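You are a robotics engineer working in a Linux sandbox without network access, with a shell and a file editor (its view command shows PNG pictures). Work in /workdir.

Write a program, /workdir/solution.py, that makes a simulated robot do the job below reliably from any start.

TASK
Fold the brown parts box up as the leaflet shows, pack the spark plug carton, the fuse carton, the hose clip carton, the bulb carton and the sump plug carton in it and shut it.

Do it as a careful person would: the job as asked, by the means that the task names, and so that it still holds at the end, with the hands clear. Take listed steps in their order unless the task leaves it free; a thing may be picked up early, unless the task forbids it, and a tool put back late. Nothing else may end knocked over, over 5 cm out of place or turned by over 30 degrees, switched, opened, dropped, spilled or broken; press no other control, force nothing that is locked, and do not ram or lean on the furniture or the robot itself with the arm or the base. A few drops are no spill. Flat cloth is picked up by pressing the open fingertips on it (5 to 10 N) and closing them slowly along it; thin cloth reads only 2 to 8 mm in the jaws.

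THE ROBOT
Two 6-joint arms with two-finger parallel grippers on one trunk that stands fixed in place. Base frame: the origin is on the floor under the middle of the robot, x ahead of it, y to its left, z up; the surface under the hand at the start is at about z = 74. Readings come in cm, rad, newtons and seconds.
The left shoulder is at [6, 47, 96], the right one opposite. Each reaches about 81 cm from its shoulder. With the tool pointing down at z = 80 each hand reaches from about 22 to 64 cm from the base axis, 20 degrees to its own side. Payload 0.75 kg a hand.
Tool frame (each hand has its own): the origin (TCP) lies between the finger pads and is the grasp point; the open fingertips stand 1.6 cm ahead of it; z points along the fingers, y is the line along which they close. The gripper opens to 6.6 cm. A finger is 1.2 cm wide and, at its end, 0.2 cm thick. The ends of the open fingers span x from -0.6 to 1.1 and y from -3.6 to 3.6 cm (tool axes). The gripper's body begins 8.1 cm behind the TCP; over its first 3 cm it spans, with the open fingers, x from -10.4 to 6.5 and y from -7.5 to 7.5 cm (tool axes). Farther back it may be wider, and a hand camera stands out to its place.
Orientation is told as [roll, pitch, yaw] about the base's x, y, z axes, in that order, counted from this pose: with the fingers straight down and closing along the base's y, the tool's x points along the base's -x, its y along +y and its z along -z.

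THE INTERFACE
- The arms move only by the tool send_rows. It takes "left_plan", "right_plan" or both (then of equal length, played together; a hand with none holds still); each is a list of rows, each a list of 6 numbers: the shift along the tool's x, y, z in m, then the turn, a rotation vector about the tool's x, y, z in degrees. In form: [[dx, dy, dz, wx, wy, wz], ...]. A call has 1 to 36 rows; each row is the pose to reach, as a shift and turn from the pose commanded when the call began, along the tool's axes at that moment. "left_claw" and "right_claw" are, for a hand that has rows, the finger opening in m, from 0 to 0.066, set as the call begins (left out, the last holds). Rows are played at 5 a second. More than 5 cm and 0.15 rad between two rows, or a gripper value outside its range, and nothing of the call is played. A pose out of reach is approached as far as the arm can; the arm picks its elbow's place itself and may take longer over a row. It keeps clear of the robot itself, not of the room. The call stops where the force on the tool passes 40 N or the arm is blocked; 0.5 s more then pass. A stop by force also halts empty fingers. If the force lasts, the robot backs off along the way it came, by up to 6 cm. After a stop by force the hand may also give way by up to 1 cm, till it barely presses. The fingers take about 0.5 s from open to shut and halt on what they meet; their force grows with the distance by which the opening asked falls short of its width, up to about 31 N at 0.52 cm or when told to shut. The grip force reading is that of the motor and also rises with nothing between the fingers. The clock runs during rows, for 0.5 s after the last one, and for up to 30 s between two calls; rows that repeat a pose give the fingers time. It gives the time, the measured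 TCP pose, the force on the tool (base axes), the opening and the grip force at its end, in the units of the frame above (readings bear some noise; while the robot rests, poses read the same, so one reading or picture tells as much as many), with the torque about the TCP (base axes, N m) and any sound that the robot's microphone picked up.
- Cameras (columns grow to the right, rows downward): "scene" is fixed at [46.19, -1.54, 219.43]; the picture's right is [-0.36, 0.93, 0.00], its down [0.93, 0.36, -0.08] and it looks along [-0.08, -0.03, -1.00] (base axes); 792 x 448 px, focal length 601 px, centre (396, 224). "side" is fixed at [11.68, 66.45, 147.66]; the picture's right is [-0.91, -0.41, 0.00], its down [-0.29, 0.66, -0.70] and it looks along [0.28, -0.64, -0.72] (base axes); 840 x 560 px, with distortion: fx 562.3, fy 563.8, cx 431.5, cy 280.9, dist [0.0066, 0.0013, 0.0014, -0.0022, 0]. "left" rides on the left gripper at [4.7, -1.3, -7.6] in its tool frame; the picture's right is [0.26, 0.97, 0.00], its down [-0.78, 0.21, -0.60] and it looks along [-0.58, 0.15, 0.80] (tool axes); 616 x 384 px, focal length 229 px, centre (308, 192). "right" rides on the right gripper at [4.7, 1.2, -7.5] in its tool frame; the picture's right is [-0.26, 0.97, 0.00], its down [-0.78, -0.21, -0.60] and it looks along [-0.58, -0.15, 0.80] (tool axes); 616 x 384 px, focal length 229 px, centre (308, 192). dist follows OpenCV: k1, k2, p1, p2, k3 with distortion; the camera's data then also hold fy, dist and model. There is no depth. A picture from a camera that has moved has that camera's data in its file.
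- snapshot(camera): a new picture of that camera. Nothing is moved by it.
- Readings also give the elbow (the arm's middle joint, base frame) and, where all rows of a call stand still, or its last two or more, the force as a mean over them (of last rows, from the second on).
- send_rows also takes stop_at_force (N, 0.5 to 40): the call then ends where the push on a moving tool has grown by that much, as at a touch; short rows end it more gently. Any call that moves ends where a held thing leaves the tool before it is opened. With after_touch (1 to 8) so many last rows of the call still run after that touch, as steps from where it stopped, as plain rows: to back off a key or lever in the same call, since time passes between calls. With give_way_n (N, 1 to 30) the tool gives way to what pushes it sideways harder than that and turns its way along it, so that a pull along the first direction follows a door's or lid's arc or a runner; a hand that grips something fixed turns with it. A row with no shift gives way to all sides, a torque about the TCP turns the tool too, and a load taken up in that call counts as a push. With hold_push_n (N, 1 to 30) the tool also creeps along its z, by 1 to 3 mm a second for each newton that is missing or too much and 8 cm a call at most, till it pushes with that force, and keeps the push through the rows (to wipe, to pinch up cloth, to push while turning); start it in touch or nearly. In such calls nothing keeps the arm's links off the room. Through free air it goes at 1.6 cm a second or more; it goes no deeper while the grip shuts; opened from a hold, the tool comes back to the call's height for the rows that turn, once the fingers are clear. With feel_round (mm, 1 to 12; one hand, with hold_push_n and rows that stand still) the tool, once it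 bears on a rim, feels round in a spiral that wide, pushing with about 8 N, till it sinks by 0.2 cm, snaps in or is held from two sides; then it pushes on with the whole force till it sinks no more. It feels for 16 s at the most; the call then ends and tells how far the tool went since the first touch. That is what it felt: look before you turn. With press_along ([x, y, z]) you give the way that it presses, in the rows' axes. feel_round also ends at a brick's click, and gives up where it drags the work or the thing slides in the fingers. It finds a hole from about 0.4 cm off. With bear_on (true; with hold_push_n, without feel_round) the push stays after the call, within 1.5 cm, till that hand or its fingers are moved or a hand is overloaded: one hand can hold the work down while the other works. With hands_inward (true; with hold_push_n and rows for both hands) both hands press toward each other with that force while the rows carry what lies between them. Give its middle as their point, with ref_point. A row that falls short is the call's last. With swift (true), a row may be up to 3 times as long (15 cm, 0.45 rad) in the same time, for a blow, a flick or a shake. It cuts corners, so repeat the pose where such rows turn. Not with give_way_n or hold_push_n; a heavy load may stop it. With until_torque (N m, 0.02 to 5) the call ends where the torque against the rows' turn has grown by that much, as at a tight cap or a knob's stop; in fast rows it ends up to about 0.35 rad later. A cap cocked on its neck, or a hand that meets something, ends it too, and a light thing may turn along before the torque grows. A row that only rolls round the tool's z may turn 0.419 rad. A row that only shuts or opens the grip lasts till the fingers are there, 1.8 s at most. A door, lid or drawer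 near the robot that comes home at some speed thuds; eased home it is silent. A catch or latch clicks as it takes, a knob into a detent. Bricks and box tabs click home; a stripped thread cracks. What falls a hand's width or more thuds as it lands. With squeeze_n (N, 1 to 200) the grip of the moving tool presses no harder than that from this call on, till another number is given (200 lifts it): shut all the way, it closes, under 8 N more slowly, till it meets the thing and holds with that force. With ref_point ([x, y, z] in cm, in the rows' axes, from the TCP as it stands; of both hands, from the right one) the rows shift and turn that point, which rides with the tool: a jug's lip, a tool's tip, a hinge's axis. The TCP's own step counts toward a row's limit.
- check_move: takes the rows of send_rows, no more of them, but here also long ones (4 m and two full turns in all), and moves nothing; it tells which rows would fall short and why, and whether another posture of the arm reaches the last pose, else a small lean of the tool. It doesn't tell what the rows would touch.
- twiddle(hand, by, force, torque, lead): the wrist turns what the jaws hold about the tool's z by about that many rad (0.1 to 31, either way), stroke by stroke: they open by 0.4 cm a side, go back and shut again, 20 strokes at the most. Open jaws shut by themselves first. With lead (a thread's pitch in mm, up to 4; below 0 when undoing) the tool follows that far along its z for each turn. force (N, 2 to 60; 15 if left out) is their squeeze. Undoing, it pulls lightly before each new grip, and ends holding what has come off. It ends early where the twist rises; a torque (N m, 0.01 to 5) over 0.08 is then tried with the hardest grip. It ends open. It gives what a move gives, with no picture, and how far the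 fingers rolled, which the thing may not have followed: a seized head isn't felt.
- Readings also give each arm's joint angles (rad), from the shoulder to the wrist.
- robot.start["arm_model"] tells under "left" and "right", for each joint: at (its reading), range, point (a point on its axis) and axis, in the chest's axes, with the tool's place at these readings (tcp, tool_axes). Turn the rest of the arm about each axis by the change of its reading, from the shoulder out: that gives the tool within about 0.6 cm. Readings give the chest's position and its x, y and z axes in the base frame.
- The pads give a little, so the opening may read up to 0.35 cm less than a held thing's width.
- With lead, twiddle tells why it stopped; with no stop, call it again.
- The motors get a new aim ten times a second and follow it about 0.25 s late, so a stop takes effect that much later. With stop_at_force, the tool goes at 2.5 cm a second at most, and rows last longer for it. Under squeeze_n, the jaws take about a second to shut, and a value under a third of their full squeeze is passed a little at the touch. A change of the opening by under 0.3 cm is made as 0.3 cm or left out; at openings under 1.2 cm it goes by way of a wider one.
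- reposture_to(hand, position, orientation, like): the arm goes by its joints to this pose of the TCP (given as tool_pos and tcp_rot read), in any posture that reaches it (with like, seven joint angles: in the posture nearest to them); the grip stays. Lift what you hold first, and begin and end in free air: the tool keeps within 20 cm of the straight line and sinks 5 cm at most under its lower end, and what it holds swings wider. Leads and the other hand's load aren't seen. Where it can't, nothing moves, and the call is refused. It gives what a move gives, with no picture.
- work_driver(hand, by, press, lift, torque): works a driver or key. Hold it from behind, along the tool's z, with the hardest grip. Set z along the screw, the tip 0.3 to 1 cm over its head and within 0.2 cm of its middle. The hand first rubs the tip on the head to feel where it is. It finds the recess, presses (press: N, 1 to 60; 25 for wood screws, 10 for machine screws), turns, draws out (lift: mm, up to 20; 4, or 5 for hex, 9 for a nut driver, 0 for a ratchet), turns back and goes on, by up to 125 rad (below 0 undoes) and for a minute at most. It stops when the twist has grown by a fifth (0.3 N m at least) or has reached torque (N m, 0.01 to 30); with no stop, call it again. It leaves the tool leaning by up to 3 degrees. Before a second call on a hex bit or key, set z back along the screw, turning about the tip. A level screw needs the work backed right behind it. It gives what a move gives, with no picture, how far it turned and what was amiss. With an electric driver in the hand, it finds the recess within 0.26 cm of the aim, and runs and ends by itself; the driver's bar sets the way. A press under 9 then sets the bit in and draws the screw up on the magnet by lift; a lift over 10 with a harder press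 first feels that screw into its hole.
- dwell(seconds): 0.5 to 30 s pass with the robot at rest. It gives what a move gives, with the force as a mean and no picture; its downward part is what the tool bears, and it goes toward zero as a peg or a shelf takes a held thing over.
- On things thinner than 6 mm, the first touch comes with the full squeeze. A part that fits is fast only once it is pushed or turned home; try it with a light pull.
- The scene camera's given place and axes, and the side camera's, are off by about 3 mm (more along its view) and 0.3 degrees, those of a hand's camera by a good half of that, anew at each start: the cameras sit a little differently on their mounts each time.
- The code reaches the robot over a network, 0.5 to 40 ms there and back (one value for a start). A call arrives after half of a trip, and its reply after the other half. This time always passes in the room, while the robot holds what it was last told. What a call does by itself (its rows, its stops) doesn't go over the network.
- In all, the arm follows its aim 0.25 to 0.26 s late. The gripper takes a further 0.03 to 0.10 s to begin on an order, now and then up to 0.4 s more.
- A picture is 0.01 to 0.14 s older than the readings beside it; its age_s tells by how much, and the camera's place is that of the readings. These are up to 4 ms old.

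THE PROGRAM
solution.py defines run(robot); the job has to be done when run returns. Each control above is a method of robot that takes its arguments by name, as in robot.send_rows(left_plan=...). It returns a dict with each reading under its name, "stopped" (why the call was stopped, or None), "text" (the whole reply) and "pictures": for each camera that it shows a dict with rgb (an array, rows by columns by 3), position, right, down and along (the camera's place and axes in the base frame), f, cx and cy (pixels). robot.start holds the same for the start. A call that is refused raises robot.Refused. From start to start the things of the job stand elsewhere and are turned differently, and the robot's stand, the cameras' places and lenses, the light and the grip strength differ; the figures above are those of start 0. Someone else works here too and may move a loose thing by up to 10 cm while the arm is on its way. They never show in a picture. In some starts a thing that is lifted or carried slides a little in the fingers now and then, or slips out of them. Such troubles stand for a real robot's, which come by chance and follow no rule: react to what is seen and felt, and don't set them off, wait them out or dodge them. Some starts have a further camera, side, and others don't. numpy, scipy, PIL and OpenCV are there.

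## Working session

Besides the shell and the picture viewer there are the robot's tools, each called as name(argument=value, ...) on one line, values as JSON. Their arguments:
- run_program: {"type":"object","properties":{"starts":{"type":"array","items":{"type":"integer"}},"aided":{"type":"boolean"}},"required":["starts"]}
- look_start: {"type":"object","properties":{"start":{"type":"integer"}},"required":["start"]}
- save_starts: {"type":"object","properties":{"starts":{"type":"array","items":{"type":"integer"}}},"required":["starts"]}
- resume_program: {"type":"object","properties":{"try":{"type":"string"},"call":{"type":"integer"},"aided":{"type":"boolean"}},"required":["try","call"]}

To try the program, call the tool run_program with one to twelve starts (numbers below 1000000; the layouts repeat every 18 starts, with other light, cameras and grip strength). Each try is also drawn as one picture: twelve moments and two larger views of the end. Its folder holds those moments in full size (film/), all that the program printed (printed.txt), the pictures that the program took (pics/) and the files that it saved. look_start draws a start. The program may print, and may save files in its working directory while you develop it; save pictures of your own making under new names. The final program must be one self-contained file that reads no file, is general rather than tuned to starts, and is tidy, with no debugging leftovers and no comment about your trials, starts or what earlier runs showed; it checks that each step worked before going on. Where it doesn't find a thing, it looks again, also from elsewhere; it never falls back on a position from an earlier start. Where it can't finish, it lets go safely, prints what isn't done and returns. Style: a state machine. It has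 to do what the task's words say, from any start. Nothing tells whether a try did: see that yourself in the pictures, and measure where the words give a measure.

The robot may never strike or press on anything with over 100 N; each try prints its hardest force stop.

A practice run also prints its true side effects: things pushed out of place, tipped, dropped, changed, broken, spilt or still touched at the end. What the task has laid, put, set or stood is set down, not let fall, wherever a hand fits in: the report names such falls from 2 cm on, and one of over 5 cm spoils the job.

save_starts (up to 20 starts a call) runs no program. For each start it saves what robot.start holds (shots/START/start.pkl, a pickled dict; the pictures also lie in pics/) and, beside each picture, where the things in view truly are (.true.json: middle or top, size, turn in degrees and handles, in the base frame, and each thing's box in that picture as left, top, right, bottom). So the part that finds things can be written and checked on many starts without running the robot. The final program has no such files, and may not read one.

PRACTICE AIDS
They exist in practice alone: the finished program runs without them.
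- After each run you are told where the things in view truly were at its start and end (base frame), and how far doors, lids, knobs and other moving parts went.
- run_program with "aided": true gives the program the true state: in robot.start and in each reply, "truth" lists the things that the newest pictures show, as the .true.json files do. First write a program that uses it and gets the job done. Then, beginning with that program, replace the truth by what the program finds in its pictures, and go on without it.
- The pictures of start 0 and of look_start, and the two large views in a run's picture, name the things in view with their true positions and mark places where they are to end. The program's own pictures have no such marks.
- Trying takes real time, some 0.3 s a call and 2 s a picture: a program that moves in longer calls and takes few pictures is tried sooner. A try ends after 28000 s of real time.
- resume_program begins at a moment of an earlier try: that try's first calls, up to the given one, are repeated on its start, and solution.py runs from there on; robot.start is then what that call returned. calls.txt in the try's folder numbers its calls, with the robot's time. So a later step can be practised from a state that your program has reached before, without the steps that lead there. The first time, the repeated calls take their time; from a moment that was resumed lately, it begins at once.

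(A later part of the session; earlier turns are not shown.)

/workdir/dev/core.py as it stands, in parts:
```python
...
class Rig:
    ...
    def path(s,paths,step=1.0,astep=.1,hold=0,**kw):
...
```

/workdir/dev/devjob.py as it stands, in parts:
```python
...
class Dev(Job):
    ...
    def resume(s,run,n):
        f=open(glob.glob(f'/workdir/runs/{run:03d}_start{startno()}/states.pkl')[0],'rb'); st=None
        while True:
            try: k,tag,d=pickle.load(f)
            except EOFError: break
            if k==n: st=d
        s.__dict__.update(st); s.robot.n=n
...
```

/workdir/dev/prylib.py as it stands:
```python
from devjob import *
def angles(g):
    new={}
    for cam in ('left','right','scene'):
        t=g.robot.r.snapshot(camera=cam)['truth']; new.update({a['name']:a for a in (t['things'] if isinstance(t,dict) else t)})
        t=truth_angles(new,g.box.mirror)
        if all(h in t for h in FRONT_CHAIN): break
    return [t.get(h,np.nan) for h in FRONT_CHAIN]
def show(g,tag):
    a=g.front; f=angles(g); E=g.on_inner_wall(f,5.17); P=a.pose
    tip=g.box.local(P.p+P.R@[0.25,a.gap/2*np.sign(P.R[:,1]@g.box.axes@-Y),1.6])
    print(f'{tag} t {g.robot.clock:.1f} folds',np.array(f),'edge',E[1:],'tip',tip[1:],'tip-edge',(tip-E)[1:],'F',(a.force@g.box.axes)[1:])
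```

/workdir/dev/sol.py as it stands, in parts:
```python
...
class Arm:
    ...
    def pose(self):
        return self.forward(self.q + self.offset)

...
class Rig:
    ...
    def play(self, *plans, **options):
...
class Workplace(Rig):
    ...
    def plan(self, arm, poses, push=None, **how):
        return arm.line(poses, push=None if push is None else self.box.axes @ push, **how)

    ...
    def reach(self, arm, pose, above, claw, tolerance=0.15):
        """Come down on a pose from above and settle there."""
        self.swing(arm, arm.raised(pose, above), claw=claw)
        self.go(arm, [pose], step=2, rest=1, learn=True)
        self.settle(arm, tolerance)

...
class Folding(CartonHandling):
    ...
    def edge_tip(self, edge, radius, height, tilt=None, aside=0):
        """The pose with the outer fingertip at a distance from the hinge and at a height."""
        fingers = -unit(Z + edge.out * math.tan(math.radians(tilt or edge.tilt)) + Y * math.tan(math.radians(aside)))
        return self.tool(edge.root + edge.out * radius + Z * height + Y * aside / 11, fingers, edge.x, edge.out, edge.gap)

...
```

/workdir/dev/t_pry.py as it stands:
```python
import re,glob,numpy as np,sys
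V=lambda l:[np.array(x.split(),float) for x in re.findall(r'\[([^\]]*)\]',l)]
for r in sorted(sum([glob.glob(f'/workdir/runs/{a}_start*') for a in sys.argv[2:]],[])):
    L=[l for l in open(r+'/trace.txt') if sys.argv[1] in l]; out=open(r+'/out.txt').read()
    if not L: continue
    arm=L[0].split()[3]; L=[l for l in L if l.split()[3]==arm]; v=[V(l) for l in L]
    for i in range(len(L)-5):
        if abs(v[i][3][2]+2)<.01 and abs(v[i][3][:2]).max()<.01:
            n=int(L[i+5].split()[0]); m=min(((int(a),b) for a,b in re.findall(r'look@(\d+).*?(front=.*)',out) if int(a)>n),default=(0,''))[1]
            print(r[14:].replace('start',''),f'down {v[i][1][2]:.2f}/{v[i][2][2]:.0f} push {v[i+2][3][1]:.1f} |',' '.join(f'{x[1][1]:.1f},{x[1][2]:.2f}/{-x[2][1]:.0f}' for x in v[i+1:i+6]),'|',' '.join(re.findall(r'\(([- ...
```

```bash
cd /workdir/dev; python t_pry.py raise_front/start_panel 069; cat ../runs/070_start22/out.txt | cut -c1-200
```

```text
069_18 down 0.37/11 push 6.0 | 0.1,0.16/7 0.2,0.15/11 0.2,0.25/9 0.3,0.37/10 0.7,0.48/5 | 4.1 -0.3
069_19 down 0.40/16 push 6.0 | 0.1,0.14/6 0.1,0.16/10 0.1,-0.08/10 0.2,0.01/9 1.7,0.09/1 | 0.4 -1.6
069_19 down 0.46/17 push 8.0 | 0.2,0.09/7 0.1,0.10/15 0.2,0.03/14 2.7,0.33/1 2.3,0.36/1 | -0.0 -1.0
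069_19 down 0.43/14 push 9.5 | 0.1,0.15/5 0.1,0.09/16 0.2,0.02/15 2.9,0.39/0 2.4,0.21/1 | 0.4 -1.0
069_19 down 0.42/13 push 6.0 | 0.1,0.08/8 0.1,0.15/11 0.1,0.04/10 0.3,0.21/9 0.8,0.36/4 | 6.8 0.1
069_20 down 0.40/17 push 6.0 | -0.3,0.13/8 0.3,0.11/10 0.3,0.01/9 0.3,0.02/8 0.3,0.09/7 | 3.8 -1.4
069_21 down 0.29/14 push 6.0 | -0.5,0.10/12 0.2,0.16/13 0.1,-0.23/11 0.1,-0.10/9 0.9,0.10/4 | 0.6 12.9 -0.5
069_22 down 0.54/17 push 6.0 | 0.4,0.28/4 0.4,0.32/9 0.3,-0.05/10 2.1,0.35/0 1.7,0.31/0 | 0.4 0.2
069_22 down 0.47/15 push 8.0 | 0.4,0.28/4 0.4,0.34/13 0.4,0.14/12 2.9,0.49/0 2.4,0.42/1 | 0.5 -0.5
069_22 down 0.52/19 push 9.5 | 0.5,0.39/4 3.6,0.69/0 3.7,0.66/-0 3.0,0.45/-0 2.6,0.28/0 | 0.3 -0.3
069_22 down 0.53/19 push 6.0 | 0.4,0.29/4 0.3,0.32/10 2.4,0.46/0 2.0,0.45/-0 1.7,0.28/0 | -0.0 0.5
069_22 down 0.53/19 push 8.0 | 0.4,0.16/4 0.4,0.21/12 0.4,-0.04/12 0.7,0.24/10 2.2,0.14/0 | 0.3 -1.4
069_22 down 0.50/18 push 9.5 | 0.4,0.22/5 0.4,0.23/14 0.6,0.16/14 3.0,0.34/0 2.5,0.13/1 | 0.2 -0.9
069_22 down 0.52/20 push 6.0 | 0.4,0.29/6 0.4,0.15/10 0.4,-0.07/11 0.5,0.06/9 1.9,0.31/0 | 0.2 -1.4
069_22 down 0.49/23 push 8.0 | 0.4,0.16/7 0.3,0.11/12 0.5,0.08/13 0.7,0.21/9 2.4,0.28/0 | -0.0 -1.6
069_22 down 0.47/16 push 9.5 | 0.4,0.33/6 0.4,0.31/15 1.9,0.64/7 2.2,0.40/4 2.2,0.07/2 | 11.8 8.4 0.6
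069_23 down 0.29/8 push 6.0 | 0.3,0.10/5 0.2,0.10/9 0.3,0.20/9 0.5,0.31/7 0.5,0.59/5 | 6.5 -0.1
069_25 down 0.31/8 push 6.0 | 0.3,0.10/6 0.3,0.15/11 0.2,0.02/10 0.5,0.18/9 0.7,0.46/6 | 4.5 -0.4
069_26 down 0.18/11 push 6.0 | -0.6,0.15/12 0.3,0.12/9 0.2,0.04/9 0.3,0.15/7 0.2,0.16/6 | 4.2 -0.4
069_27 down 0.23/10 push 6.0 | -0.0,0.14/6 0.3,0.10/10 0.3,0.22/8 0.3,0.21/6 0.6,0.21/6 | 7.2 -0.0
069_28 down 0.41/19 push 6.0 | -0.2,0.11/7 0.2,0.15/8 0.3,0.12/8 0.3,0.17/7 0.8,0.16/5 | 8.3 0.1
069_31 down 0.18/14 push 6.0 | -0.1,0.10/6 0.2,0.15/10 0.2,-0.01/10 0.2,0.05/9 1.5,0.13/-0 | 1.3 -1.4
069_31 down 0.18/6 push 8.0 | 0.1,0.15/5 0.3,0.18/13 0.3,0.18/13 0.4,0.25/10 2.1,0.44/-0 | 0.6 -1.6
069_31 down 0.25/8 push 9.5 | -0.3,0.05/8 0.3,0.19/17 0.7,0.32/14 1.6,0.26/7 1.6,0.02/3 | 9.2 7.7 0.5
069_35 down 0.28/17 push 6.0 | -0.7,0.07/12 0.1,0.11/12 0.1,-0.05/10 0.2,0.04/10 1.8,0.21/0 | 0.2 -1.6
069_35 down 0.28/13 push 8.0 | 0.2,0.12/5 0.2,0.16/13 0.7,0.43/12 1.2,0.61/6 1.3,0.38/4 | 5.5 10.8 0.1
down t 384.3 folds [0.3 0.  0.1] edge [-18.57   0.22] tip [-19.59   0.24] tip-edge [-1.02  0.03] F [-9.54 19.4 ]
touch t 385.7 folds [0.3 0.  0.1] edge [-18.57   0.22] tip [-18.4    0.25] tip-edge [0.17 0.03] F [-5.78  6.2 ]
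push t 386.9 folds [0.3 0.  0.1] edge [-18.57   0.22] tip [-18.3    0.23] tip-edge [0.27 0.02] F [-12.78   9.  ]
lift 3 t 388.5 folds [2.8 0.3 0.1] edge [-18.55   0.73] tip [-18.23   0.76] tip-edge [0.32 0.02] F [-12.64  -2.1 ]
lift 6 t 389.9 folds [3.  3.8 3.4] edge [-18.48   1.42] tip [-18.18   1.45] tip-edge [0.3  0.03] F [-12.93   0.1 ]
lift 9 t 391.2 folds [4.1 6.  5.5] edge [-18.36   2.04] tip [-18.07   2.06] tip-edge [0.29 0.02] F [-11.72  -0.4 ]
dwell t 394.8 folds [4.1 6.4 6. ] edge [-18.33   2.12] tip [-18.05   2.11] tip-edge [ 0.28 -0.01] F [-12.32   0.  ]
dwell t 398.4 folds [4.1 6.7 6.3] edge [-18.32   2.18] tip [-18.     2.17] tip-edge [ 0.32 -0.01] F [-11.7  -0.7]
dwell t 401.9 folds [4.2 7.1 6.7] edge [-18.29   2.27] tip [-17.99   2.26] tip-edge [ 0.3  -0.01] F [-12.5   0. ]
push 10 t 403.1 folds [3.8 7.6 7.3] edge [-18.27   2.29] tip [-17.99   2.26] tip-edge [ 0.28 -0.03] F [-13.72   1.5 ]
push 12 t 404.3 folds [ 0.  11.5 11.4] edge [-18.15   2.3 ] tip [-17.85   2.27] tip-edge [ 0.3  -0.03] F [-16.14   1.8 ]
push 14 t 406.0 folds [-0.  12.2 12.5] edge [-18.08   2.45] tip [-17.8    2.29] tip-edge [ 0.28 -0.16] F [-19.92   3.  ]
lift 12 t 407.4 folds [ 2.9 33.  24.3] edge [-15.83   5.3 ] tip [-15.16   3.49] tip-edge [ 0.67 -1.81] F [-6.38  2.7 ]
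lift 15 t 408.8 folds [ 3.6 37.2 24.3] edge [-15.4    5.62] tip [-14.76   3.84] tip-edge [ 0.64 -1.77] F [-6.15  0.9 ]
end @239 t=409 real 55 cpu 1
```

```bash
cd /workdir/runs; for d in 069_start*; do echo "$d $(grep -c 'clamp_front' $d/trace.txt) first: $(grep 'clamp_front' $d/trace.txt | head -1 | sed 's/.*||//')"; done; grep clamp_front 069_start35/trace.txt | cut -c1-230 | head -24
```

```text
069_start18 7 first:  [-0.18  0.33] -1 89.4 21.2 129.5 89.8 89.6 foot -4.66 1.60
069_start19 5 first:  [0.19 0.16] 0 89.9 15.5 134.8 89.6 89.6 foot -4.68 1.62
069_start20 7 first:  [-0.07  0.27] 0 89.9 16.9 134.4 89.6 89.6 foot -4.74 1.57
069_start21 7 first:  [ 0.31 -0.04] -0 89.0 96.6 55.4 89.6 89.6 foot -4.33 0.86
069_start22 5 first:  [0.37 0.79] -0 89.2 24.8 126.8 89.6 89.6 foot -4.70 1.56
069_start23 5 first:  [-0.03  0.37] 0 90.0 8.3 138.8 89.6 89.6 foot -4.51 1.78
069_start25 7 first:  [-0.03  0.5 ] 1 90.0 17.3 134.1 89.6 89.6 foot -4.74 1.56
069_start26 5 first:  [0.3  0.07] -0 89.7 11.2 136.0 89.6 89.6 foot -4.50 1.79
069_start27 5 first:  [-0.05  0.03] 0 90.5 10.9 139.5 89.9 90.0 foot -4.72 1.60
069_start28 5 first:  [-0.53 -0.21] 0 90.2 10.2 138.5 89.7 89.7 foot -4.61 1.69
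069_start31 7 first:  [-0.24  0.07] 0 90.2 20.9 133.8 89.7 89.7 foot -4.96 1.40
069_start35 27 first:  [ 0.08 -0.35] 0 89.1 97.2 58.5 89.6 89.6 foot -4.63 0.70
253 439 front_wall/clamp_front r rows 6 goal [ 5.77 -6.7   4.38] off [0.06 0.03 0.21] F [ 2.17 -5.35  7.3 ] push [ 0.  0. -2.] gap 2.04 || [ 0.08 -0.35] 0 89.1 97.2 58.5 89.6 89.6 foot -4.63 0.70
257 440 front_wall/clamp_front r rows 3 goal [ 5.74 -6.17  3.87] off [0.14 0.14 0.13] F [ 0.85 -2.32  4.9 ] push [ 0.  0. -3.] gap 3.31 || [ 0.08 -0.35] 0 88.5 96.9 49.5 89.5 89.5 foot -3.91 1.15
261 442 front_wall/clamp_front r rows 4 goal [ 5.74 -6.32  3.27] off [ 0.07 -0.03  0.45] F [ 2.59 -4.56 14.9 ] push [ 0.  0. -3.] gap 2.39 || [ 0.08 -0.35] 0 90.5 97.5 59.9 90.1 90.0 foot -4.76 0.57
265 444 front_wall/clamp_front r rows 10 goal [ 5.74 -6.72  2.57] off [0.01 0.34 1.17] F [ 5.27 -5.73 22.4 ] push [ 0.  0. -2.] gap 2.31 || [ 0.08 -0.35] 0 90.5 96.0 62.0 90.0 90.0 foot -4.80 0.56
269 446 front_wall/clamp_front r rows 3 goal [ 5.74 -6.42  3.46] off [ 0.23  0.16 -0.04] F [-0.29  0.61 -4.5 ] push [0. 0. 0.] gap 2.82 || [ 0.08 -0.35] 0 88.8 96.4 59.2 89.5 89.5 foot -4.62 0.72
273 448 front_wall/clamp_front r rows 11 goal [ 5.74 -6.72  2.57] off [0.14 0.31 0.85] F [ 5.5  -4.43 19.2 ] push [ 0.  0. -2.] gap 2.26 || [ 0.08 -0.35] 0 90.5 89.3 71.4 90.0 90.0 foot -5.03 0.56
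277 450 front_wall/clamp_front r rows 3 goal [ 5.74 -6.42  3.43] off [ 0.28  0.14 -0.15] F [-0.49  0.61 -3.7 ] push [0. 0. 0.] gap 2.67 || [ 0.08 -0.35] 0 89.3 94.7 63.5 89.6 89.6 foot -4.83 0.63
281 452 front_wall/clamp_front r rows 11 goal [ 5.74 -6.72  2.57] off [0.23 0.26 0.73] F [ 3.81 -3.89 16.6 ] push [ 0.  0. -2.] gap 2.2 || [ 0.08 -0.25] 0 90.5 84.9 77.8 90.0 90.0 foot -5.20 0.55
285 454 front_wall/clamp_front r rows 3 goal [ 5.74 -6.42  3.39] off [ 0.38  0.17 -0.02] F [0.61 0.39 0.3 ] push [0. 0. 0.] gap 2.85 || [ 0.08 -0.25] 0 88.6 89.0 67.6 89.5 89.5 foot -4.70 0.78
289 456 front_wall/clamp_front r rows 10 goal [ 5.74 -6.72  2.57] off [0.35 0.34 0.83] F [ 6.47 -5.45 20.  ] push [ 0.  0. -2.] gap 2.17 || [ 0.08 -0.25] 0 90.5 85.0 77.6 90.8 90.8 foot -5.19 0.56
293 458 front_wall/clamp_front r rows 3 goal [ 5.74 -6.42  3.37] off [ 0.62  0.08 -0.21] F [-0.69  0.42 -3.4 ] push [0. 0. 0.] gap 2.56 || [ 0.08 -0.25] 0 89.2 89.6 70.7 89.6 89.6 foot -5.00 0.62
297 460 front_wall/clamp_front r rows 10 goal [ 5.74 -6.72  2.57] off [0.45 0.13 0.69] F [ 8.09 -9.09 21.4 ] push [ 0.  0. -2.] gap 1.81 || [ 0.08 -0.25] 0 90.5 75.5 92.4 90.3 90.3 foot -5.67 0.55
301 462 front_wall/clamp_front r rows 3 goal [ 5.74 -6.42  3.16] off [ 0.49  0.05 -0.12] F [ 0.57 -1.41 -0.2 ] push [0. 0. 0.] gap 2.44 || [ 0.08 -0.25] 0 88.9 83.3 79.7 89.6 89.6 foot -5.24 0.63
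305 465 front_wall/clamp_front r rows 10 goal [ 5.74 -6.72  2.57] off [0.34 0.05 0.54] F [ 5.97 -5.74 18.9 ] push [ 0.  0. -2.] gap 1.72 || [ 0.08 -0.25] 0 90.5 73.0 96.8 90.2 90.1 foot -5.85 0.55
309 466 front_wall/clamp_front r rows 3 goal [ 5.74 -6.42  3.1 ] off [ 0.47 -0.02 -0.2 ] F [ 1.28 -0.73 -0.8 ] push [0. 0. 0.] gap 2.38 || [ 0.08 -0.25] 0 88.7 78.5 86.3 89.5 89.5 foot -5.41 0.64
313 468 front_wall/clamp_front r rows 10 goal [ 5.74 -6.72  2.57] off [ 0.43 -0.07  0.3 ] F [ 4.86 -5.82 16.  ] push [ 0.  0. -2.] gap 1.46 || [ 0.08 -0.25] 0 90.5 69.8 103.6 90.2 90.2 foot -6.18 0.54
317 470 front_wall/clamp_front r rows 3 goal [ 5.74 -6.42  2.95] off [ 0.44 -0.11 -0.21] F [ 1.71 -3.64 -5.6 ] push [0. 0. 0.] gap 1.98 || [ 0.08 -0.25] 0 89.5 76.6 92.1 89.6 89.6 foot -5.75 0.55
406 595 front_wall/clamp_front r rows 6 goal [ 5.77 -6.7   4.38] off [ 0.3   0.15 -0.23] F [ 1.43 -1.76  2.2 ] push [ 0.  0. -2.] gap 2.59 || [ 0.2  -0.39] 0 87.7 75.7 77.8 89.5 89.5 foot -4.49 1.11
410 596 front_wall/clamp_front r rows 3 goal [ 5.74 -6.17  3.87] off [ 0.15 -0.04 -0.37] F [ 1.31 -2.35  2.9 ] push [ 0.  0. -3.] gap 3.31 || [ 0.2  -0.39] 0 87.6 75.2 76.9 89.5 89.5 foot -4.38 1.18
414 597 front_wall/clamp_front r rows 4 goal [ 5.74 -6.32  3.27] off [ 0.05 -0.18 -0.07] F [ 1.46 -1.06  2.4 ] push [ 0.  0. -3.] gap 2.17 || [ 0.2  -0.39] 0 90.4 80.7 84.0 89.9 89.9 foot -5.38 0.56
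418 598 front_wall/clamp_front l rows 2 goal [-0.25  3.3   1.79] off [-0.22 -0.15 -0.19] F [-2.65 -6.3  17.  ] push [  0.   0. -22.] gap 0.0 || [ 0.2  -0.39] 0 90.3 80.7 84.2 89.8 89.8 foot -5.40 0.56
418 598 front_wall/clamp_front r rows 2 goal [ 5.74 -6.32  3.27] off [ 0.04 -0.18 -0.11] F [ 1.37 -0.85  7.  ] push [ 0.  0. -3.] gap 2.16 || [ 0.2  -0.39] 0 90.3 80.7 84.2 89.8 89.8 foot -5.40 0.56
422 599 front_wall/clamp_front r rows 1 goal [ 5.74 -6.32  3.27] off [ 0.03 -0.18 -0.11] F [ 1.64 -1.67  7.3 ] push [ 0.  0. -3.] gap 2.16 || [ 0.2  -0.29] 0 90.3 80.7 84.2 89.8 89.8 foot -5.40 0.56
426 602 front_wall/clamp_front r rows 10 goal [ 5.74 -6.72  2.57] off [ 0.01 -0.13  0.52] F [ 5.49 -5.42 18.3 ] push [ 0.  0. -2.] gap 1.33 || [ 0.2  -0.29] 0 90.5 68.9 106.0 90.8 90.8 foot -6.32 0.54
```

```bash
cd /workdir/runs; grep -n "" 069_start23/out.txt | sed -n '/front_ears/,/front_wall/p' | cut -c1-220 | head -50; grep "^22[0-9] \|^23[0-2] " 069_start23/trace.txt | cut -c1-220
```

```text
43:front_ears @206 t=327
44:  hold_down['right', 15] @206 t=327
45:      look@211 box [40.82  2.91] 179.8 err [0.02 0.21] -0.2 near front ear=5(-28.8)
46:  turn_front_ear[-1, 151] @214 t=336
47:      look@226 box [40.9   2.96] 179.4 err [-0.    0.26] 0.4 near front ear=7(-28.8) far front ear=91(89.1)
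48:  turn_front_ear[1, 151] @226 t=367
49:   !! call 229 stopped: stopped in row 2 (left hand): the force on the tool passed its limit at 53 N (the readings are from after the stop); the commanded pose is now the measured one | clock: 373.0 left_tool_pos: [31
50:Could not turn the front ears in: stopped in row 2 (left hand): the force on the tool passed its limit at 53 N (the readings are from after the stop); the commanded pose is now the measured one
51:come_clear @229 t=373
52:take_stock['FRONT_EARS'] @241 t=394
53:      look@242 box [40.94  2.25] 179.3 err [0.04 0.25] 0.3 near side=87(79.3) near front ear=8(-28.8)
54:       spark plug [40.43 40.51 75.15] [9.  2.3 2.3] err [0.13 0.51 0.05] 7 tilt 0
55:       fuse [54.45 32.02 75.  ] [7.  2.8 2. ] err [0.15 0.22 0.  ] 5 tilt 0
56:       hose clip [64.55 38.56 75.2 ] [6.5 3.4 2.4] err [-0.05  0.56  0.  ] 2 tilt 0
57:       bulb [ 40.41 -46.23  75.1 ] [6.  3.4 2.2] err [0.21 0.37 0.  ] 6 tilt 0
58:       sump plug [ 47.89 -35.83  75.1 ] [5.5 4.  2.2] err [0.09 0.17 0.  ] 0 tilt 0
59:      look@246 box [40.91  2.23] 179.3 err [0.01 0.23] 0.3 near front ear=-21(-22.2) far front ear=90(89.1)
60:front_ears @246 t=399
61:  drag_box @246 t=399
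62:      look@251 box [40.97  2.24] 179.3 err [0.07 0.24] 0.3 
63:      look@259 box [40.58  4.11] 179.7 err [0.08 0.21] -0.3 
64:  hold_down['right', 15] @259 t=417
65:      look@264 box [40.56  4.11] 179.7 err [0.06 0.21] -0.3 
66:  turn_front_ear[1, 151] @269 t=428
67:      look@283 box [40.39  4.04] 179.9 err [-0.01  0.14] -0.1 near front ear=87(87.4)
68:front_wall @286 t=465
221 364 front_ears/turn_front_ear l rows 14 goal [-5.75 -7.25  4.8 ] off [-0.02  0.19  0.02] F [-2.41  2.29 -0.4 ] push [0. 0. 0.] gap 0.18
222 366 front_ears/turn_front_ear l rows 3 goal [-5.75 -7.25  4.8 ] off [-0.04  0.26 -0.04] F [-3.41  2.79 -1.2 ] push [0. 0. 0.] gap 1.98
223 367 front_ears/turn_front_ear l rows 3 goal [-5.75 -7.25 11.8 ] off [-0.01  0.24  0.04] F [-1.   0.1 -1.4] push [0. 0. 0.] gap 1.98
227 371 front_ears/turn_front_ear l rows 12 goal [  9.57 -12.01  10.8 ] off [ 0.   -0.03 -0.11] F [-1.42  2.09 -1.4 ] push [0. 0. 0.] gap 6.18
228 372 front_ears/turn_front_ear l rows 4 goal [  9.57 -12.01   4.8 ] off [ 0.28 -0.38  0.71] F [ 4.88 -7.75 22.7 ] push [0. 0. 0.] gap 6.28
229 373 front_ears/turn_front_ear l rows 2 goal [  9.57 -12.01   4.8 ] off [ 0.21 -0.29  0.79] F [ 2.12 -2.08  7.9 ] push [0. 0. 0.] gap 6.24
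230 374 come_clear l rows 3 goal [  9.77 -12.3    5.6 ] off [ 0.01  0.   -0.01] F [ 1.21 -0.59  6.5 ] push [0. 0. 0.] gap 6.22
231 375 come_clear l rows 3 goal [  9.77 -12.3    5.6 ] off [ 0.05  0.03 -0.01] F [1.7  0.02 0.5 ] push [0. 0. 0.] gap 6.6
232 376 come_clear l rows 3 goal [  9.73 -12.26  11.6 ] off [-0.02 -0.06 -0.24] F [ 0.1  0.  -1.7] push [0. 0. 0.] gap 6.6
```

```bash
cd /workdir; sed -n 15,46p runs/069_start23/out.txt | cut -c1-200; grep -h "front ear=" runs/069_start*/out.txt | grep "side=" | sed 's/.*err//' | cut -c1-150 | head -60
```

```text
      spot@56 moved 0.2 spark plug [40.1  40.23 75.15] [9.  2.3 2.3] err [-0.2   0.23  0.05] 1 tilt 0
  set_aside['fuse'] @56 t=103
    transfer['fuse'] @56 t=103
      spot@59 moved 0.3 fuse [54.92 26.46 75.  ] [7.  2.8 2. ] err [-0.18  0.16  0.  ] -0 tilt 0
      set_down['fuse'] @66 t=116
      spot@79 moved 0.1 fuse [54.1  32.02 75.  ] [7.  2.8 2. ] err [-0.2   0.22  0.  ] 0 tilt 0
  set_aside['sump plug'] @79 t=129
    transfer['sump plug'] @79 t=129
      spot@84 moved 0.2 sump plug [ 41.75 -30.2   75.1 ] [5.5 4.  2.2] err [0.15 0.1  0.  ] 0 tilt 0
      set_down['sump plug'] @90 t=149
      spot@102 moved 0.2 sump plug [ 47.94 -36.15  75.1 ] [5.5 4.  2.2] err [ 0.14 -0.15  0.  ] -1 tilt 0
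  drag_box @102 t=161
      look@107 box [39.28  6.84] 185.6 err [-0.02  0.24] 0.6 
      look@115 box [40.71  2.87] 180.3 err [0.01 0.27] 0.3 
  hold_down['right', 2.5] @115 t=178
      look@120 box [40.69  2.85] 180.3 err [-0.01  0.25] 0.3 
  raise_side[1] @124 t=188
    start_panel['left', 46, 0.9] @124 t=188
      ground 0.06
      look@138 box [40.69  2.85] 180.4 err [-0.01  0.25] 0.4 near front ear=23(22.9)
  crease_side[1, 150] @151 t=230
      look@166 box [40.63  2.82] 180.5 err [-0.07  0.22] 0.5 near side=101(91.3) near front ear=2(-28.8)
  raise_side[-1] @167 t=260
    start_panel['left', 46, 0.9] @167 t=260
      ground 0.04
      look@180 box [40.65  2.78] 179.9 err [-0.15  0.18] -0.1 near side=100(91.2) near front ear=3(-28.8) far front ear=25(24.5)
  crease_side[-1, 150] @193 t=301
      look@204 box [40.72  2.81] 179.8 err [0.02 0.21] -0.2 near front ear=4(-28.8) far side=89(89.2) far front ear=-16(-16.8)
front_ears @206 t=327
  hold_down['right', 15] @206 t=327
      look@211 box [40.82  2.91] 179.8 err [0.02 0.21] -0.2 near front ear=5(-28.8)
  turn_front_ear[-1, 151] @214 t=336
 [-0.05  0.37] 1.2 near side=93(92.2) near front ear=-31(-30.8)
 [-0.14  0.38] 0.7 far side=88(88.4) far front ear=-11(-11.1) far back ear=-26(-18.3)
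 [0.24 0.04] 0.4 near side=92(91.2) near front ear=-28(-28.9)
 [0.22 0.09] 0.2 far side=94(93.8) far front ear=-39(-38.7) far back ear=-27(-38.6)
 [-0.09  0.2 ] -0.1 near side=92(91.3) near front ear=-29(-29.3)
 [-0.11  0.15] 0.5 far side=90(90.0) far front ear=-23(-23.4)
 [ 0.34 -0.21] 0.2 near side=92(92.4) near front ear=-31(-32.4)
 [ 0.31 -0.18] 0.4 far side=88(88.3) far front ear=-10(-10.0) far back ear=-26(-17.6)
 [0.3  0.73] 0.2 near side=92(91.7) near front ear=-29(-29.9)
 [0.38 0.71] 0.3 far side=90(90.4) far front ear=-25(-25.4)
 [-0.07  0.22] 0.5 near side=101(91.3) near front ear=2(-28.8)
 [-0.15  0.18] -0.1 near side=100(91.2) near front ear=3(-28.8) far front ear=25(24.5)
 [0.02 0.21] -0.2 near front ear=4(-28.8) far side=89(89.2) far front ear=-16(-16.8)
 [0.04 0.25] 0.3 near side=87(79.3) near front ear=8(-28.8)
 [ 0.1  -0.55] 0.0 near side=91(90.4) near front ear=-24(-24.1)
 [ 0.03 -0.58] -0.8 far side=88(88.4) far front ear=-10(-10.5) far back ear=-26(-18.1)
 [0.31 0.11] 0.3 near side=92(92.5) near front ear=-30(-31.9)
 [0.35 0.11] 0.1 far side=93(93.7) far front ear=-38(-38.0) far back ear=-27(-38.3)
 [-0.15  0.03] -0.1 near side=92(91.7) near front ear=-30(-30.2)
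 [-0.12 -0.03] -0.5 far side=91(91.0) far front ear=-27(-26.7)
 [-0.51 -0.18] 0.5 near side=90(89.9) near front ear=-21(-21.0)
 [-0.53 -0.16] -0.1 far side=92(92.2) far front ear=-33(-33.1)
 [-0.14  0.05] -0.5 near side=91(90.6) near front ear=-25(-25.9)
 [-0.19  0.09] -0.8 far side=93(92.9) far front ear=-35(-35.3)
 [0.14 0.41] 0.1 near side=92(91.4) near front ear=-28(-28.4)
 [0.19 0.39] -0.2 far side=93(93.6) far front ear=-30(-38.1) far back ear=-28(-38.1)
```

```bash
cd /workdir; sed -n 1,330p src/b_vision.py
```

```text
# ---------------------------------------------------------------- pictures

class Picture:
    """A camera picture, the place it was taken from, and its pixels sorted by colour."""

    def __init__(self, data, pose=None, slack=(0.15, 0.4)):
        self.data = data
        axes = np.column_stack([data['right'], data['down'], data['along']])
        self.pose = pose or Pose(vec(*data['position']), Rotation.from_matrix(axes).as_matrix())
        self.slack = slack  # how far off that place may be, in cm and degrees
        rgb = cv2.GaussianBlur(data['rgb'].astype(np.float32), (0, 0), 0.6)
        self.red_over_blue = rgb[..., 0] - rgb[..., 2]
        self.warmth = self.red_over_blue / (rgb.sum(2) + 40)
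        self.light = np.log(rgb.mean(2) + 8)
        red, green, blue = np.moveaxis(np.log(rgb + 8), 2, 0)
        u, v = red - green, blue - green
        table = (u < -0.17) & (u > -0.7) & (abs(v + 0.2 * (u + 0.35)) < 0.13)
        card = (u > 0.07) & (u < 0.45) & (v < -0.14) & (v > -0.7) & (v < -0.9 * u)
        usual = np.median(self.light[table | card]) if (table | card).any() else 5.0
        black = (self.light < usual - 0.6) & (abs(u) < 0.28) & (abs(v) < 0.28)
        hand = cv2.morphologyEx(black.astype(np.uint8), cv2.MORPH_OPEN, np.ones((7, 7)))
        masks = {'table': table & (hand == 0), 'card': card & (hand == 0),
                 'clear': cv2.dilate(hand, np.ones((7, 7))) == 0,
                 'green': (u < -0.3) & (v < -0.18), 'red': (u > 0.55) & (v > -0.35),
                 'yellow': (v < -0.75) & (u < 0.38), 'blue': (v > 0.3) & (u < -0.2),
                 'white': (abs(u) < 0.12) & (abs(v) < 0.13) & (self.light > usual + 0.1)}
        table, card = (cv2.morphologyEx(masks[name].astype(np.uint8), cv2.MORPH_OPEN, np.ones((size, size)))
                       for name, size in (('table', 3), ('card', 5)))
        masks['ground'] = cv2.morphologyEx(table | card, cv2.MORPH_CLOSE, np.ones((3, 3)))
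        self.mask = {name: mask.astype(np.float32) for name, mask in masks.items()}

    def project(self, points):
        seen = (points - self.pose.p) @ self.pose.R
        depth = np.maximum(seen[..., 2], 0.5)
        x, y = seen[..., 0] / depth, seen[..., 1] / depth
        data = self.data
        if 'dist' in data:
            k1, k2, p1, p2, k3 = data['dist']
            r = x * x + y * y
            gain = 1 + r * (k1 + r * (k2 + r * k3))
            x, y = (x * gain + 2 * p1 * x * y + p2 * (r + 2 * x * x),
                    y * gain + p1 * (r + 2 * y * y) + 2 * p2 * x * y)
        pixels = np.stack([x * data['f'] + data['cx'], y * data.get('fy', data['f']) + data['cy']], -1)
        return np.where(seen[..., 2:] > 1.5, pixels - 0.5, -1e3)

    def sample(self, image, pixels):
        """Values of an image, or of a named mask, at a two-dimensional array of pixels."""
        image = self.mask[image] if isinstance(image, str) else image
        return cv2.remap(image, pixels.astype(np.float32), None, cv2.INTER_LINEAR)

    def from_above(self, image, height=0.0):
        """The picture laid out on the map of the table."""
        return self.sample(image, self.project(MAP_POINTS + Z * height))

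    def edges(self, pixels, normals, reach):
        """Offsets along the normals, and there the steps from card to table and in brightness."""
        offsets = np.arange(-reach - 4, reach + 4.1, 0.5)
        line = pixels[:, None] + normals[:, None] * offsets[:, None]

        def profile(image):
            values = self.sample(image, line)
            return lambda shift: values[:, 8 + shift:len(offsets) - 8 + shift]

        warmth, colour, light, clear = map(profile, (self.warmth, self.red_over_blue, self.light, 'clear'))
        to_table = (warmth(-6) > 0.09) & (np.minimum(warmth(4), warmth(7)) < -0.035)
        return (offsets[8:-8], to_table * (colour(-2) - colour(2)) / 16,
                abs(light(-2) - light(2)) * (clear(0) > 0.99) / 0.16)


MAP_CELL = 0.5
MAP_X, MAP_Y = np.arange(0, 90, MAP_CELL), np.arange(-80, 80, MAP_CELL)
MAP_POINTS = np.stack(np.broadcast_arrays(MAP_X[:, None], MAP_Y, TABLE), -1)


def map_index(points):
    cells = np.round((points[..., :2] - [MAP_X[0], MAP_Y[0]]) / MAP_CELL).astype(int)
    return cells[..., 0].clip(0, len(MAP_X) - 1), cells[..., 1].clip(0, len(MAP_Y) - 1)


def disc(radius):
    size = 2 * round(radius / MAP_CELL) + 1
    return cv2.getStructuringElement(cv2.MORPH_ELLIPSE, (size, size))


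def around(point, radius):
    return np.linalg.norm(MAP_POINTS[..., :2] - point[:2], axis=2) < radius


def bench_maps(picture):
    """Maps of the bench top in front of the leaflet, and of the leaflet that leans at its far edge."""
    table = cv2.morphologyEx((picture.from_above('table') > 0.5).astype(np.uint8), cv2.MORPH_OPEN, disc(1.5))
    outlines, _ = cv2.findContours(table, cv2.RETR_EXTERNAL, cv2.CHAIN_APPROX_SIMPLE)
    pieces = [outline for outline in outlines if cv2.contourArea(outline) * MAP_CELL ** 2 > 150]
    if not pieces:
        raise Trouble('the bench top is not in view')
    top = cv2.fillConvexPoly(np.zeros_like(table), cv2.convexHull(np.vstack(pieces)), 1)
    paper = (picture.from_above('white') > 0.5) & (MAP_X > 52)[:, None] & (cv2.erode(top, disc(2)) > 0)
    leaflet = cv2.morphologyEx(paper.astype(np.uint8), cv2.MORPH_CLOSE, disc(0.5))
    _, labels, sizes, _ = cv2.connectedComponentsWithStats(leaflet)
    large = np.flatnonzero(sizes[1:, cv2.CC_STAT_AREA] * MAP_CELL ** 2 > 60) + 1
    leaflet = np.maximum.accumulate(np.isin(labels, large), 0)
    return (cv2.erode(top & ~leaflet, disc(1.0)) > 0), leaflet


def fingertip_pixels(pictures, expected):
    """Where the open fingers' tip corners show in a hand camera's pictures."""
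    light = np.max([picture.light for picture in pictures], 0)
    found = []
    for side, pixel in zip((-1, 1), expected):
        patch = cv2.getRectSubPix(light, (33, 33), tuple(map(float, pixel)))
        patch = np.exp(cv2.resize(patch, (165, 165), interpolation=cv2.INTER_CUBIC))
        finger, ground = np.percentile(patch, (6, 65))
        rows, columns = np.nonzero(patch < finger + 0.4 * (ground - finger))
        tip = np.argmax(-side * 0.5 * columns - 0.87 * rows)
        found.append(pixel + (vec(columns[tip], rows[tip]) - 82) / 5)
    return np.array(found)


# ---------------------------------------------------------------- the box

CARD = 0.3
Panel = namedtuple('Panel', 'parent pivot axis outline')


def blank_panels():
    """The flat blank in the box frame: x along the front wall, y from the front toward the lid."""
    def mirrored(corners):
        return [(-x, y) for x, y in reversed(corners)]

    def panel(parent, pivot, axis, corners):
        return Panel(parent, vec(*pivot, CARD / 2), axis, np.array(corners))

    panels = {}
    for name, parent, hinge, corners in (
            ('floor', None, 0, [(10.17, -7.42), (10.17, 7.42)]),
            ('front', 'floor', -7.42, [(10.2, -12.72), (10.2, -7.42)]),
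            ('top', 'front', -12.72, [(9.85, -13.4), (9.85, -12.72)]),
            ('inner', 'top', -13.4, [(9.62, -18.57), (9.85, -13.4)]),
            ('back', 'floor', 7.42, [(10.2, 7.42), (10.2, 12.69)]),
            ('lid', 'back', 12.69, [(9.75, 12.69), (9.75, 26.49)]),
            ('flap', 'lid', 26.49, [(9.2, 26.49), (8.05, 31.0)])):
        panels[name] = panel(parent, (0, hinge), np.sign(hinge) * X, corners + mirrored(corners))
    wall = [(10.17, -7.09), (15.48, -7.09), (15.48, 7.09), (10.17, 7.09)]
    ear = [(10.48, 7.09), (15.27, 7.09), (15.27, 11.15), (14.25, 13.08), (10.48, 13.08)]
    front_ear = [(x, -y) for x, y in reversed(ear)]
    wing = [(9.69, 13.25), (10.64, 13.5), (11.3, 13.95), (12.19, 14.85), (13.3, 16.5),
            (14.2, 18.2), (14.2, 24.15), (9.69, 25.95)]
    for side in (1, -1):
        for part, parent, pivot, axis, corners in (
                ('side', 'floor', (side * 10.17, 0), -side * Y, wall),
                ('front ear', sided('side', side), (0, -7.09), -X, front_ear),
                ('back ear', sided('side', side), (0, 7.09), X, ear),
                ('wing', 'lid', (side * 9.69, 0), -side * Y, wing)):
            panels[sided(part, side)] = panel(parent, pivot, axis, corners if side > 0 else mirrored(corners))
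    return panels


def sided(part, side):
    return ('near ' if side > 0 else 'far ') + part


def carried_by(hinge, name):
    return name is not None and (name == hinge or carried_by(hinge, PANELS[name].parent))


def rim_samples():
    """Points along the rims of both faces: panel, point, direction, face, and whether it is a cut."""
    samples = []
    for number, (name, panel) in enumerate(PANELS.items()):
        hinges = [each for other, each in PANELS.items() if name in (other, each.parent) and each.parent]
        for a, b in zip(panel.outline, np.roll(panel.outline, -1, 0)):
            count = int(np.linalg.norm(b - a) / 0.5)
            for x, y in (a + (b - a) * (k + 0.5) / count for k in range(count)):
                cut = all(abs(np.cross(vec(x, y, 0) - each.pivot, each.axis)[2]) > 0.01 for each in hinges)
                if not (name == 'inner' and y < -18.5 and 3.6 < abs(x) < 7.6):  # the tabs stand out there
                    samples += [(number, (x, y, CARD * (0.5 + 0.35 * face)), (*unit(b - a), 0), face, cut)
                                for face in (-1, 1)]
    return [np.array(column) for column in zip(*samples)]


def half_planes(outline):
    along = unit(np.roll(outline, -1, 0) - outline)
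    out = np.column_stack([along[:, 1], -along[:, 0]])
    return np.resize(np.column_stack([out, -dot(out, outline)]), (8, 3))


PANELS = blank_panels()
HINGES = list(PANELS)[1:]
CARRIES = np.array([[carried_by(hinge, name) for hinge in HINGES] for name in PANELS])
RIM_PANEL, RIM_POINT, RIM_ALONG, RIM_FACE, RIM_CUT = rim_samples()
BOUNDS = np.array([half_planes(panel.outline) for panel in PANELS.values()])
Contour = namedtuple('Contour', 'panel point pixel normal free')


class Box:
    """Where the box lies and how far its hinges are folded.

    The box frame is mirrored if need be, so that its x always points to the robot.
    """

    def __init__(self, centre, yaw):
        self.centre, self.yaw = centre, yaw
        self.mirror = -1 if math.cos(yaw) > 0 else 1
        self.angle = dict.fromkeys(HINGES, 0.0)

    @property
    def axes(self):
        return rot(Z * self.yaw) * [self.mirror, 1, 1]

    def world(self, points):
        return self.centre + np.asarray(points, float) @ self.axes.T

    def local(self, points):
        return (points - self.centre) @ self.axes

    def frames(self):
        """Turns and shifts that take each panel from the flat blank into the room."""
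        frames = {'floor': (self.axes, self.centre)}
        for name in HINGES:
            panel = PANELS[name]
            (R, t), fold = frames[panel.parent], rot(panel.axis * math.radians(self.angle[name]))
            frames[name] = R @ fold, t + R @ (panel.pivot - fold @ panel.pivot)
        return [np.array(column) for column in zip(*frames.values())]

    def surface(self):
        """Points all over the card."""
        flat = grid((-15.4, 15.4), (-18.5, 30.9), step=0.4)
        within = (BOUNDS @ np.column_stack([flat, np.ones(len(flat))]).T).max(1) <= 0
        flat = np.column_stack([flat, np.full(len(flat), CARD / 2)])
        return np.vstack([flat[inside] @ R.T + t for inside, R, t in zip(within, *self.frames())])

    def shadow(self, eye):
        """The panels' outlines as they fall on the table when seen from a point."""
        for panel, R, t in zip(PANELS.values(), *self.frames()):
            rays = np.insert(panel.outline, 2, CARD / 2, 1) @ R.T + t - eye
            yield eye + rays * (TABLE - eye[2]) / rays[:, 2:]

    def contour(self, picture):
        """The rims that show against the room (free) or against card well behind them."""
        (R, t), eye = self.frames(), picture.pose.p
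        point = np.einsum('nij,nj->ni', R[RIM_PANEL], RIM_POINT) + t[RIM_PANEL]
        along, face = np.einsum('nij,nj->ni', R[RIM_PANEL], RIM_ALONG), R[RIM_PANEL, :, 2]
        out, face, view = np.cross(along, face) * self.mirror, face * RIM_FACE[:, None], unit(eye - point)
        across = unit(np.cross(along, view))
        across *= np.sign(dot(across, face + out))[:, None]
        face_seen, cut_seen = dot(view, face) > 0, dot(view, out) > 0
        cut_width = CARD * dot(view, out) * picture.data['f'] / np.linalg.norm(eye - point, axis=1)
        ridge = face_seen & RIM_CUT & (cut_width > 2.5) & (point[:, 2] > TABLE + 1)
        shown = (ridge | (face_seen != cut_seen)) & (picture.sample('clear', picture.project(point)[None])[0] > 0)
        panel, point, along, across, ridge = (each[shown] for each in (RIM_PANEL, point, along, across, ridge))
        origin = np.einsum('pji,pj->pi', R, eye - t)[:, None]

        def depth_behind(targets):
            rays = (targets - eye) @ R
            with np.errstate(all='ignore'):
                ratio = (CARD / 2 - origin[..., 2]) / rays[..., 2]
                spot = origin + rays * ratio[..., None]
                spot[..., 2] = 1
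                hit = (ratio > 0) & ((spot @ BOUNDS.transpose(0, 2, 1)).max(2) <= 0)
            hit[panel, np.arange(len(panel))] = False
            return (np.where(hit, ratio, np.inf).min(0) - 1) * np.linalg.norm(targets - eye, axis=1)

        behind = np.minimum(depth_behind(point + 0.2 * across), depth_behind(point + 0.38 * across))
        keep = (depth_behind(point) > -0.6) & ((behind > 1.2) | ridge)
        pixel = picture.project(point)
        normal = unit(picture.project(point + 0.05 * along) - pixel)[:, ::-1] * [1, -1]
        normal *= np.sign(dot(normal, picture.project(point + 0.05 * across) - pixel))[:, None]
        return Contour(panel[keep], point[keep], pixel[keep], normal[keep], (np.isinf(behind) & ~ridge)[keep])

    def search(self, picture, yaws):
        """Find the box anywhere on the table, by its silhouette at its present folds."""
        seen = picture.from_above('card') - picture.from_above('table')
        outlines = [points[:, :2] - self.centre[:2] for points in self.shadow(picture.pose.p)]
        radius, best = 72, (0,)
        seen = np.pad(seen, radius)
        allowed = (abs(MAP_X - 42) < 22)[:, None] & (abs(MAP_Y) < 32)
        for yaw in yaws:
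            shape = np.zeros((2 * radius + 1,) * 2, np.float32)
            for outline in outlines:
                cells = outline @ rot(Z * (yaw - self.yaw))[:2, :2].T / MAP_CELL + radius
                cv2.fillConvexPoly(shape, np.round(cells[:, ::-1]).astype(np.int32), 1)
            shape = 2 * shape - cv2.dilate(shape, disc(3))
            score = cv2.matchTemplate(seen, shape, cv2.TM_CCORR) * allowed / abs(shape).sum()
            best = max(best, (score.max(), yaw, score.argmax()))
        if best[0] < 0.45:
            return False
        self.centre, self.yaw = MAP_POINTS.reshape(-1, 3)[best[2]].copy(), best[1]
        return True

    def evidence(self, pictures):
        """How well the pictures bear out the present pose and folds, in rim samples."""
        total = 0.0
        for picture in pictures:
            rim = self.contour(picture)
            if len(rim.pixel):
                _, to_table, shade = picture.edges(rim.pixel, rim.normal, 1.5)
                inside = picture.sample('table', (rim.pixel - 3 * rim.normal)[None])[0]
                outside = picture.sample('card', (rim.pixel + 3 * rim.normal)[None])[0]
                edge = np.maximum(to_table, shade).max(1).clip(0, 1)
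                total += np.sum(edge - 0.4 - inside - 0.6 * outside * rim.free)
        return total

    def scan(self, pictures, hinge, low, high):
        """Find a hinge's angle within a range; tell by how much it beats any rival angle."""
        angles = np.arange(low, high + 1, 3.0)
        guess, scores = self.angle[hinge], []
        for self.angle[hinge] in angles:
            scores.append(self.evidence(pictures) - 0.02 * abs(self.angle[hinge] - guess))
        self.angle[hinge] = best = angles[np.argmax(scores)]
        return max(scores) - np.max(scores, where=abs(angles - best) > 14, initial=min(scores))

    def fit(self, pictures, loose=(), ignore=(), shift=(0.6, 2.0), reaches=(12, 8, 5, 4, 3)):
        """Refine pose, folds and the cameras' places on the rims; tell the share of rims matched.

        The loose hinges may turn freely; what the ignored ones carry is left out.
        """
        leeway = np.concatenate(
            [[shift[0], shift[0], math.radians(shift[1])],
             [math.radians(8 if hinge in loose else 1.5 if self.angle[hinge] else 0.05) for hinge in HINGES]]
            + [np.repeat([each.slack[0], math.radians(each.slack[1])], 3) for each in pictures])
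        used = ~CARRIES[:, [HINGES.index(hinge) for hinge in ignore]].any(1)
        moved, first = np.zeros(len(leeway)), 3 + len(HINGES)
        for reach in reaches:
            rows, errors, weights, count = [np.zeros((0, len(leeway)))], [[]], [[]], 0
            for k, picture in enumerate(pictures):
                rim = self.contour(picture)
                rim = Contour(*(column[used[rim.panel]] for column in rim))
                if len(rim.pixel):
                    error, weight = rim_offsets(picture, rim, reach)
                    own, camera = self.slopes(picture, rim)
```

```bash
cd /workdir; cat > solution.py <<'EOF'
import sys; sys.path.insert(0,'/workdir/dev')
from prylib import *
@practice
def run(g):
    g.resume(69,223); s=g; arm=g.front; holder=g.rear
    edge = Edge(vec(0, -7.42, 0), -Y, 11.15, X, 4.6, 12, 6); length,out=edge.length,edge.out
    s.reach(arm, s.edge_tip(edge, length + 0.9, 1.2), 7, edge.gap)
    s.go(arm, [s.edge_tip(edge, length + 0.7, -0.25)], -2 * Z, step=0.5, rest=2); show(g,'down')
    edge = edge._replace(root=edge.root + Z * (arm.pose.p[2] - arm.goal.p[2] - 0.25))
    s.go(arm, [s.edge_tip(edge, length + 0.1, -0.35)], -3 * out - 2 * Z, step=0.3, rest=1); show(g,'touch')
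    def press(poses, angle, force, upward, **how):
        force = -(out * cos(angle) + Z * sin(angle)) * force + (Z * cos(angle) - out * sin(angle)) * upward
        s.play(s.plan(arm, poses, force, **how), s.plan(holder, [holder.goal], -force * [0.6, 0.6, 0] - 27 * Z))
    def arc(a,curl=0.85):
        r=length*cos(curl*a/2); return s.edge_tip(edge, r*cos(a), r*sin(a))
    press([s.edge_tip(edge, length, -0.35)], 0, 6, -2, rest=2); show(g,'push')
    for a in (3,6,9,12,15,18,22,26,31,36):
        press([arc(a)],0.8*a,6*(1-(0 if a<=10 else 10 if a<=22 else 22)/90),2,step=0.16); show(g,f'lift {a}')
EOF
```

```text
(no output)
```

resume_program(try="069_start22", call=223, aided=true)

```text
start 22: the program ran to its end; ended at 403 s after 28 calls; force stops 0; side effects: kit box is still touched; kit box inner is still touched; picture: runs/071_start22/film.png
truly, at the start (base frame, cm): brown parts box middle [35.8, 2.8, 74.1], turned 173.0 degrees; spark plug carton middle [38.2, 27.9, 75.1], turned 137.0 degrees; brown parts box inside top [35.8, 2.7, 74.3], turned 173.0 degrees; fuse carton middle [26.9, 43.8, 75.0], turned -16.0 degrees; hose clip carton middle [61.6, 23.2, 75.2], turned -3.0 degrees; bulb carton middle [24.4, -45.3, 75.1], turned -106.0 degrees; sump plug carton middle [42.6, -40.3, 75.1], turned -117.0 degrees; brown parts box lid middle [33.3, -16.6, 74.1], turned to 0.0 degrees (shut 90.0, open 0.0); brown parts box left lid wing middle [44.8, -18.5, 74.1], turned to 0.0 degrees (shut 90.0, open 0.0); brown parts box back wall middle [34.5, -7.2, 74.1], turned to -0.0 degrees (shut 90.0, open 0.0); brown parts box left back ear middle [47.2, -8.7, 74.1], turned to 0.0 degrees (shut 90.0, open 0.0); brown parts box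 lid flap middle [32.1, -25.7, 74.1], turned to 0.0 degrees (shut 90.0, open 0.0); brown parts box inner wall middle [37.9, 18.7, 74.1], turned to -0.0 degrees (shut 90.0, open 0.0); brown parts box wall top middle [37.5, 15.8, 74.1], turned to -0.0 degrees (shut 90.0, open 0.0); brown parts box front wall middle [37.1, 12.8, 74.1], turned to -0.0 degrees (shut 90.0, open 0.0); brown parts box right lid wing middle [21.6, -15.4, 74.1], turned to 0.0 degrees (shut 90.0, open 0.0)
truly, at the end (base frame, cm): brown parts box middle [40.1, 3.4, 74.1], turned 179.0 degrees; spark plug carton middle [45.9, 33.4, 75.1], turned 90.0 degrees; brown parts box inside top [40.0, 3.2, 74.3], turned 179.0 degrees; fuse carton middle [26.9, 43.8, 75.0], turned -16.0 degrees; hose clip carton middle [57.8, 31.6, 75.2], turned -5.0 degrees; bulb carton middle [24.4, -45.3, 75.1], turned -106.0 degrees; sump plug carton middle [42.6, -40.3, 75.1], turned -117.0 degrees; brown parts box inner wall middle [40.3, 17.4, 79.4], turned to 10.6 degrees (shut 90.0, open 0.0); brown parts box wall top middle [40.3, 15.6, 77.1], turned to 11.7 degrees (shut 90.0, open 0.0); brown parts box back wall middle [39.8, -6.7, 74.1], turned to 0.1 degrees (shut 90.0, open 0.0); brown parts box front wall middle [40.2, 13.1, 75.5], turned to 30.7 degrees (shut 90.0, open 0.0); brown parts box left side middle [50.2, 3.2, 76.8], turned to 89.3 degrees (shut 90.0, open 0.0); brown parts box right side middle [29.9, 3.6, 76.8], turned to 89.0 degrees (shut 90.0, open 0.0); brown parts box right front ear middle [32.9, 10.7, 76.8], turned to 87.8 degrees (shut 90.0, open 0.0); brown parts box left front ear middle [47.4, 10.4, 76.8], turned to 87.7 degrees (shut 90.0, open 0.0); brown parts box left back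 ear middle [51.3, -6.6, 76.8], turned to -25.8 degrees (shut 90.0, open 0.0)
truly, parts that move: brown parts box lid turns from 90 (shut) to 0 (open) degrees: 0 at the start, 0 to 0 on the way, 0 at the end; brown parts box left lid wing turns from 90 (shut) to 0 (open) degrees: 0 at the start, 0 to 0 on the way, 0 at the end; brown parts box back wall turns from 90 (shut) to 0 (open) degrees: -0 at the start, -0 to 0.1 on the way, 0.1 at the end; brown parts box left back ear turns from 90 (shut) to 0 (open) degrees: 0 at the start, -25.8 to 0 on the way, -25.8 at the end; brown parts box lid flap turns from 90 (shut) to 0 (open) degrees: 0 at the start, 0 to 0 on the way, 0 at the end; brown parts box inner wall turns from 90 (shut) to 0 (open) degrees: -0 at the start, -0 to 11 on the way, 10.6 at the end; brown parts box wall top turns from 90 (shut) to 0 (open) degrees: -0 at the start, -0 to 12.1 on the way, 11.7 at the end; brown parts box front wall turns from 90 (shut) to 0 (open) degrees: -0 at the start, -0 to 30.7 on the way, 30.7 at the end
```

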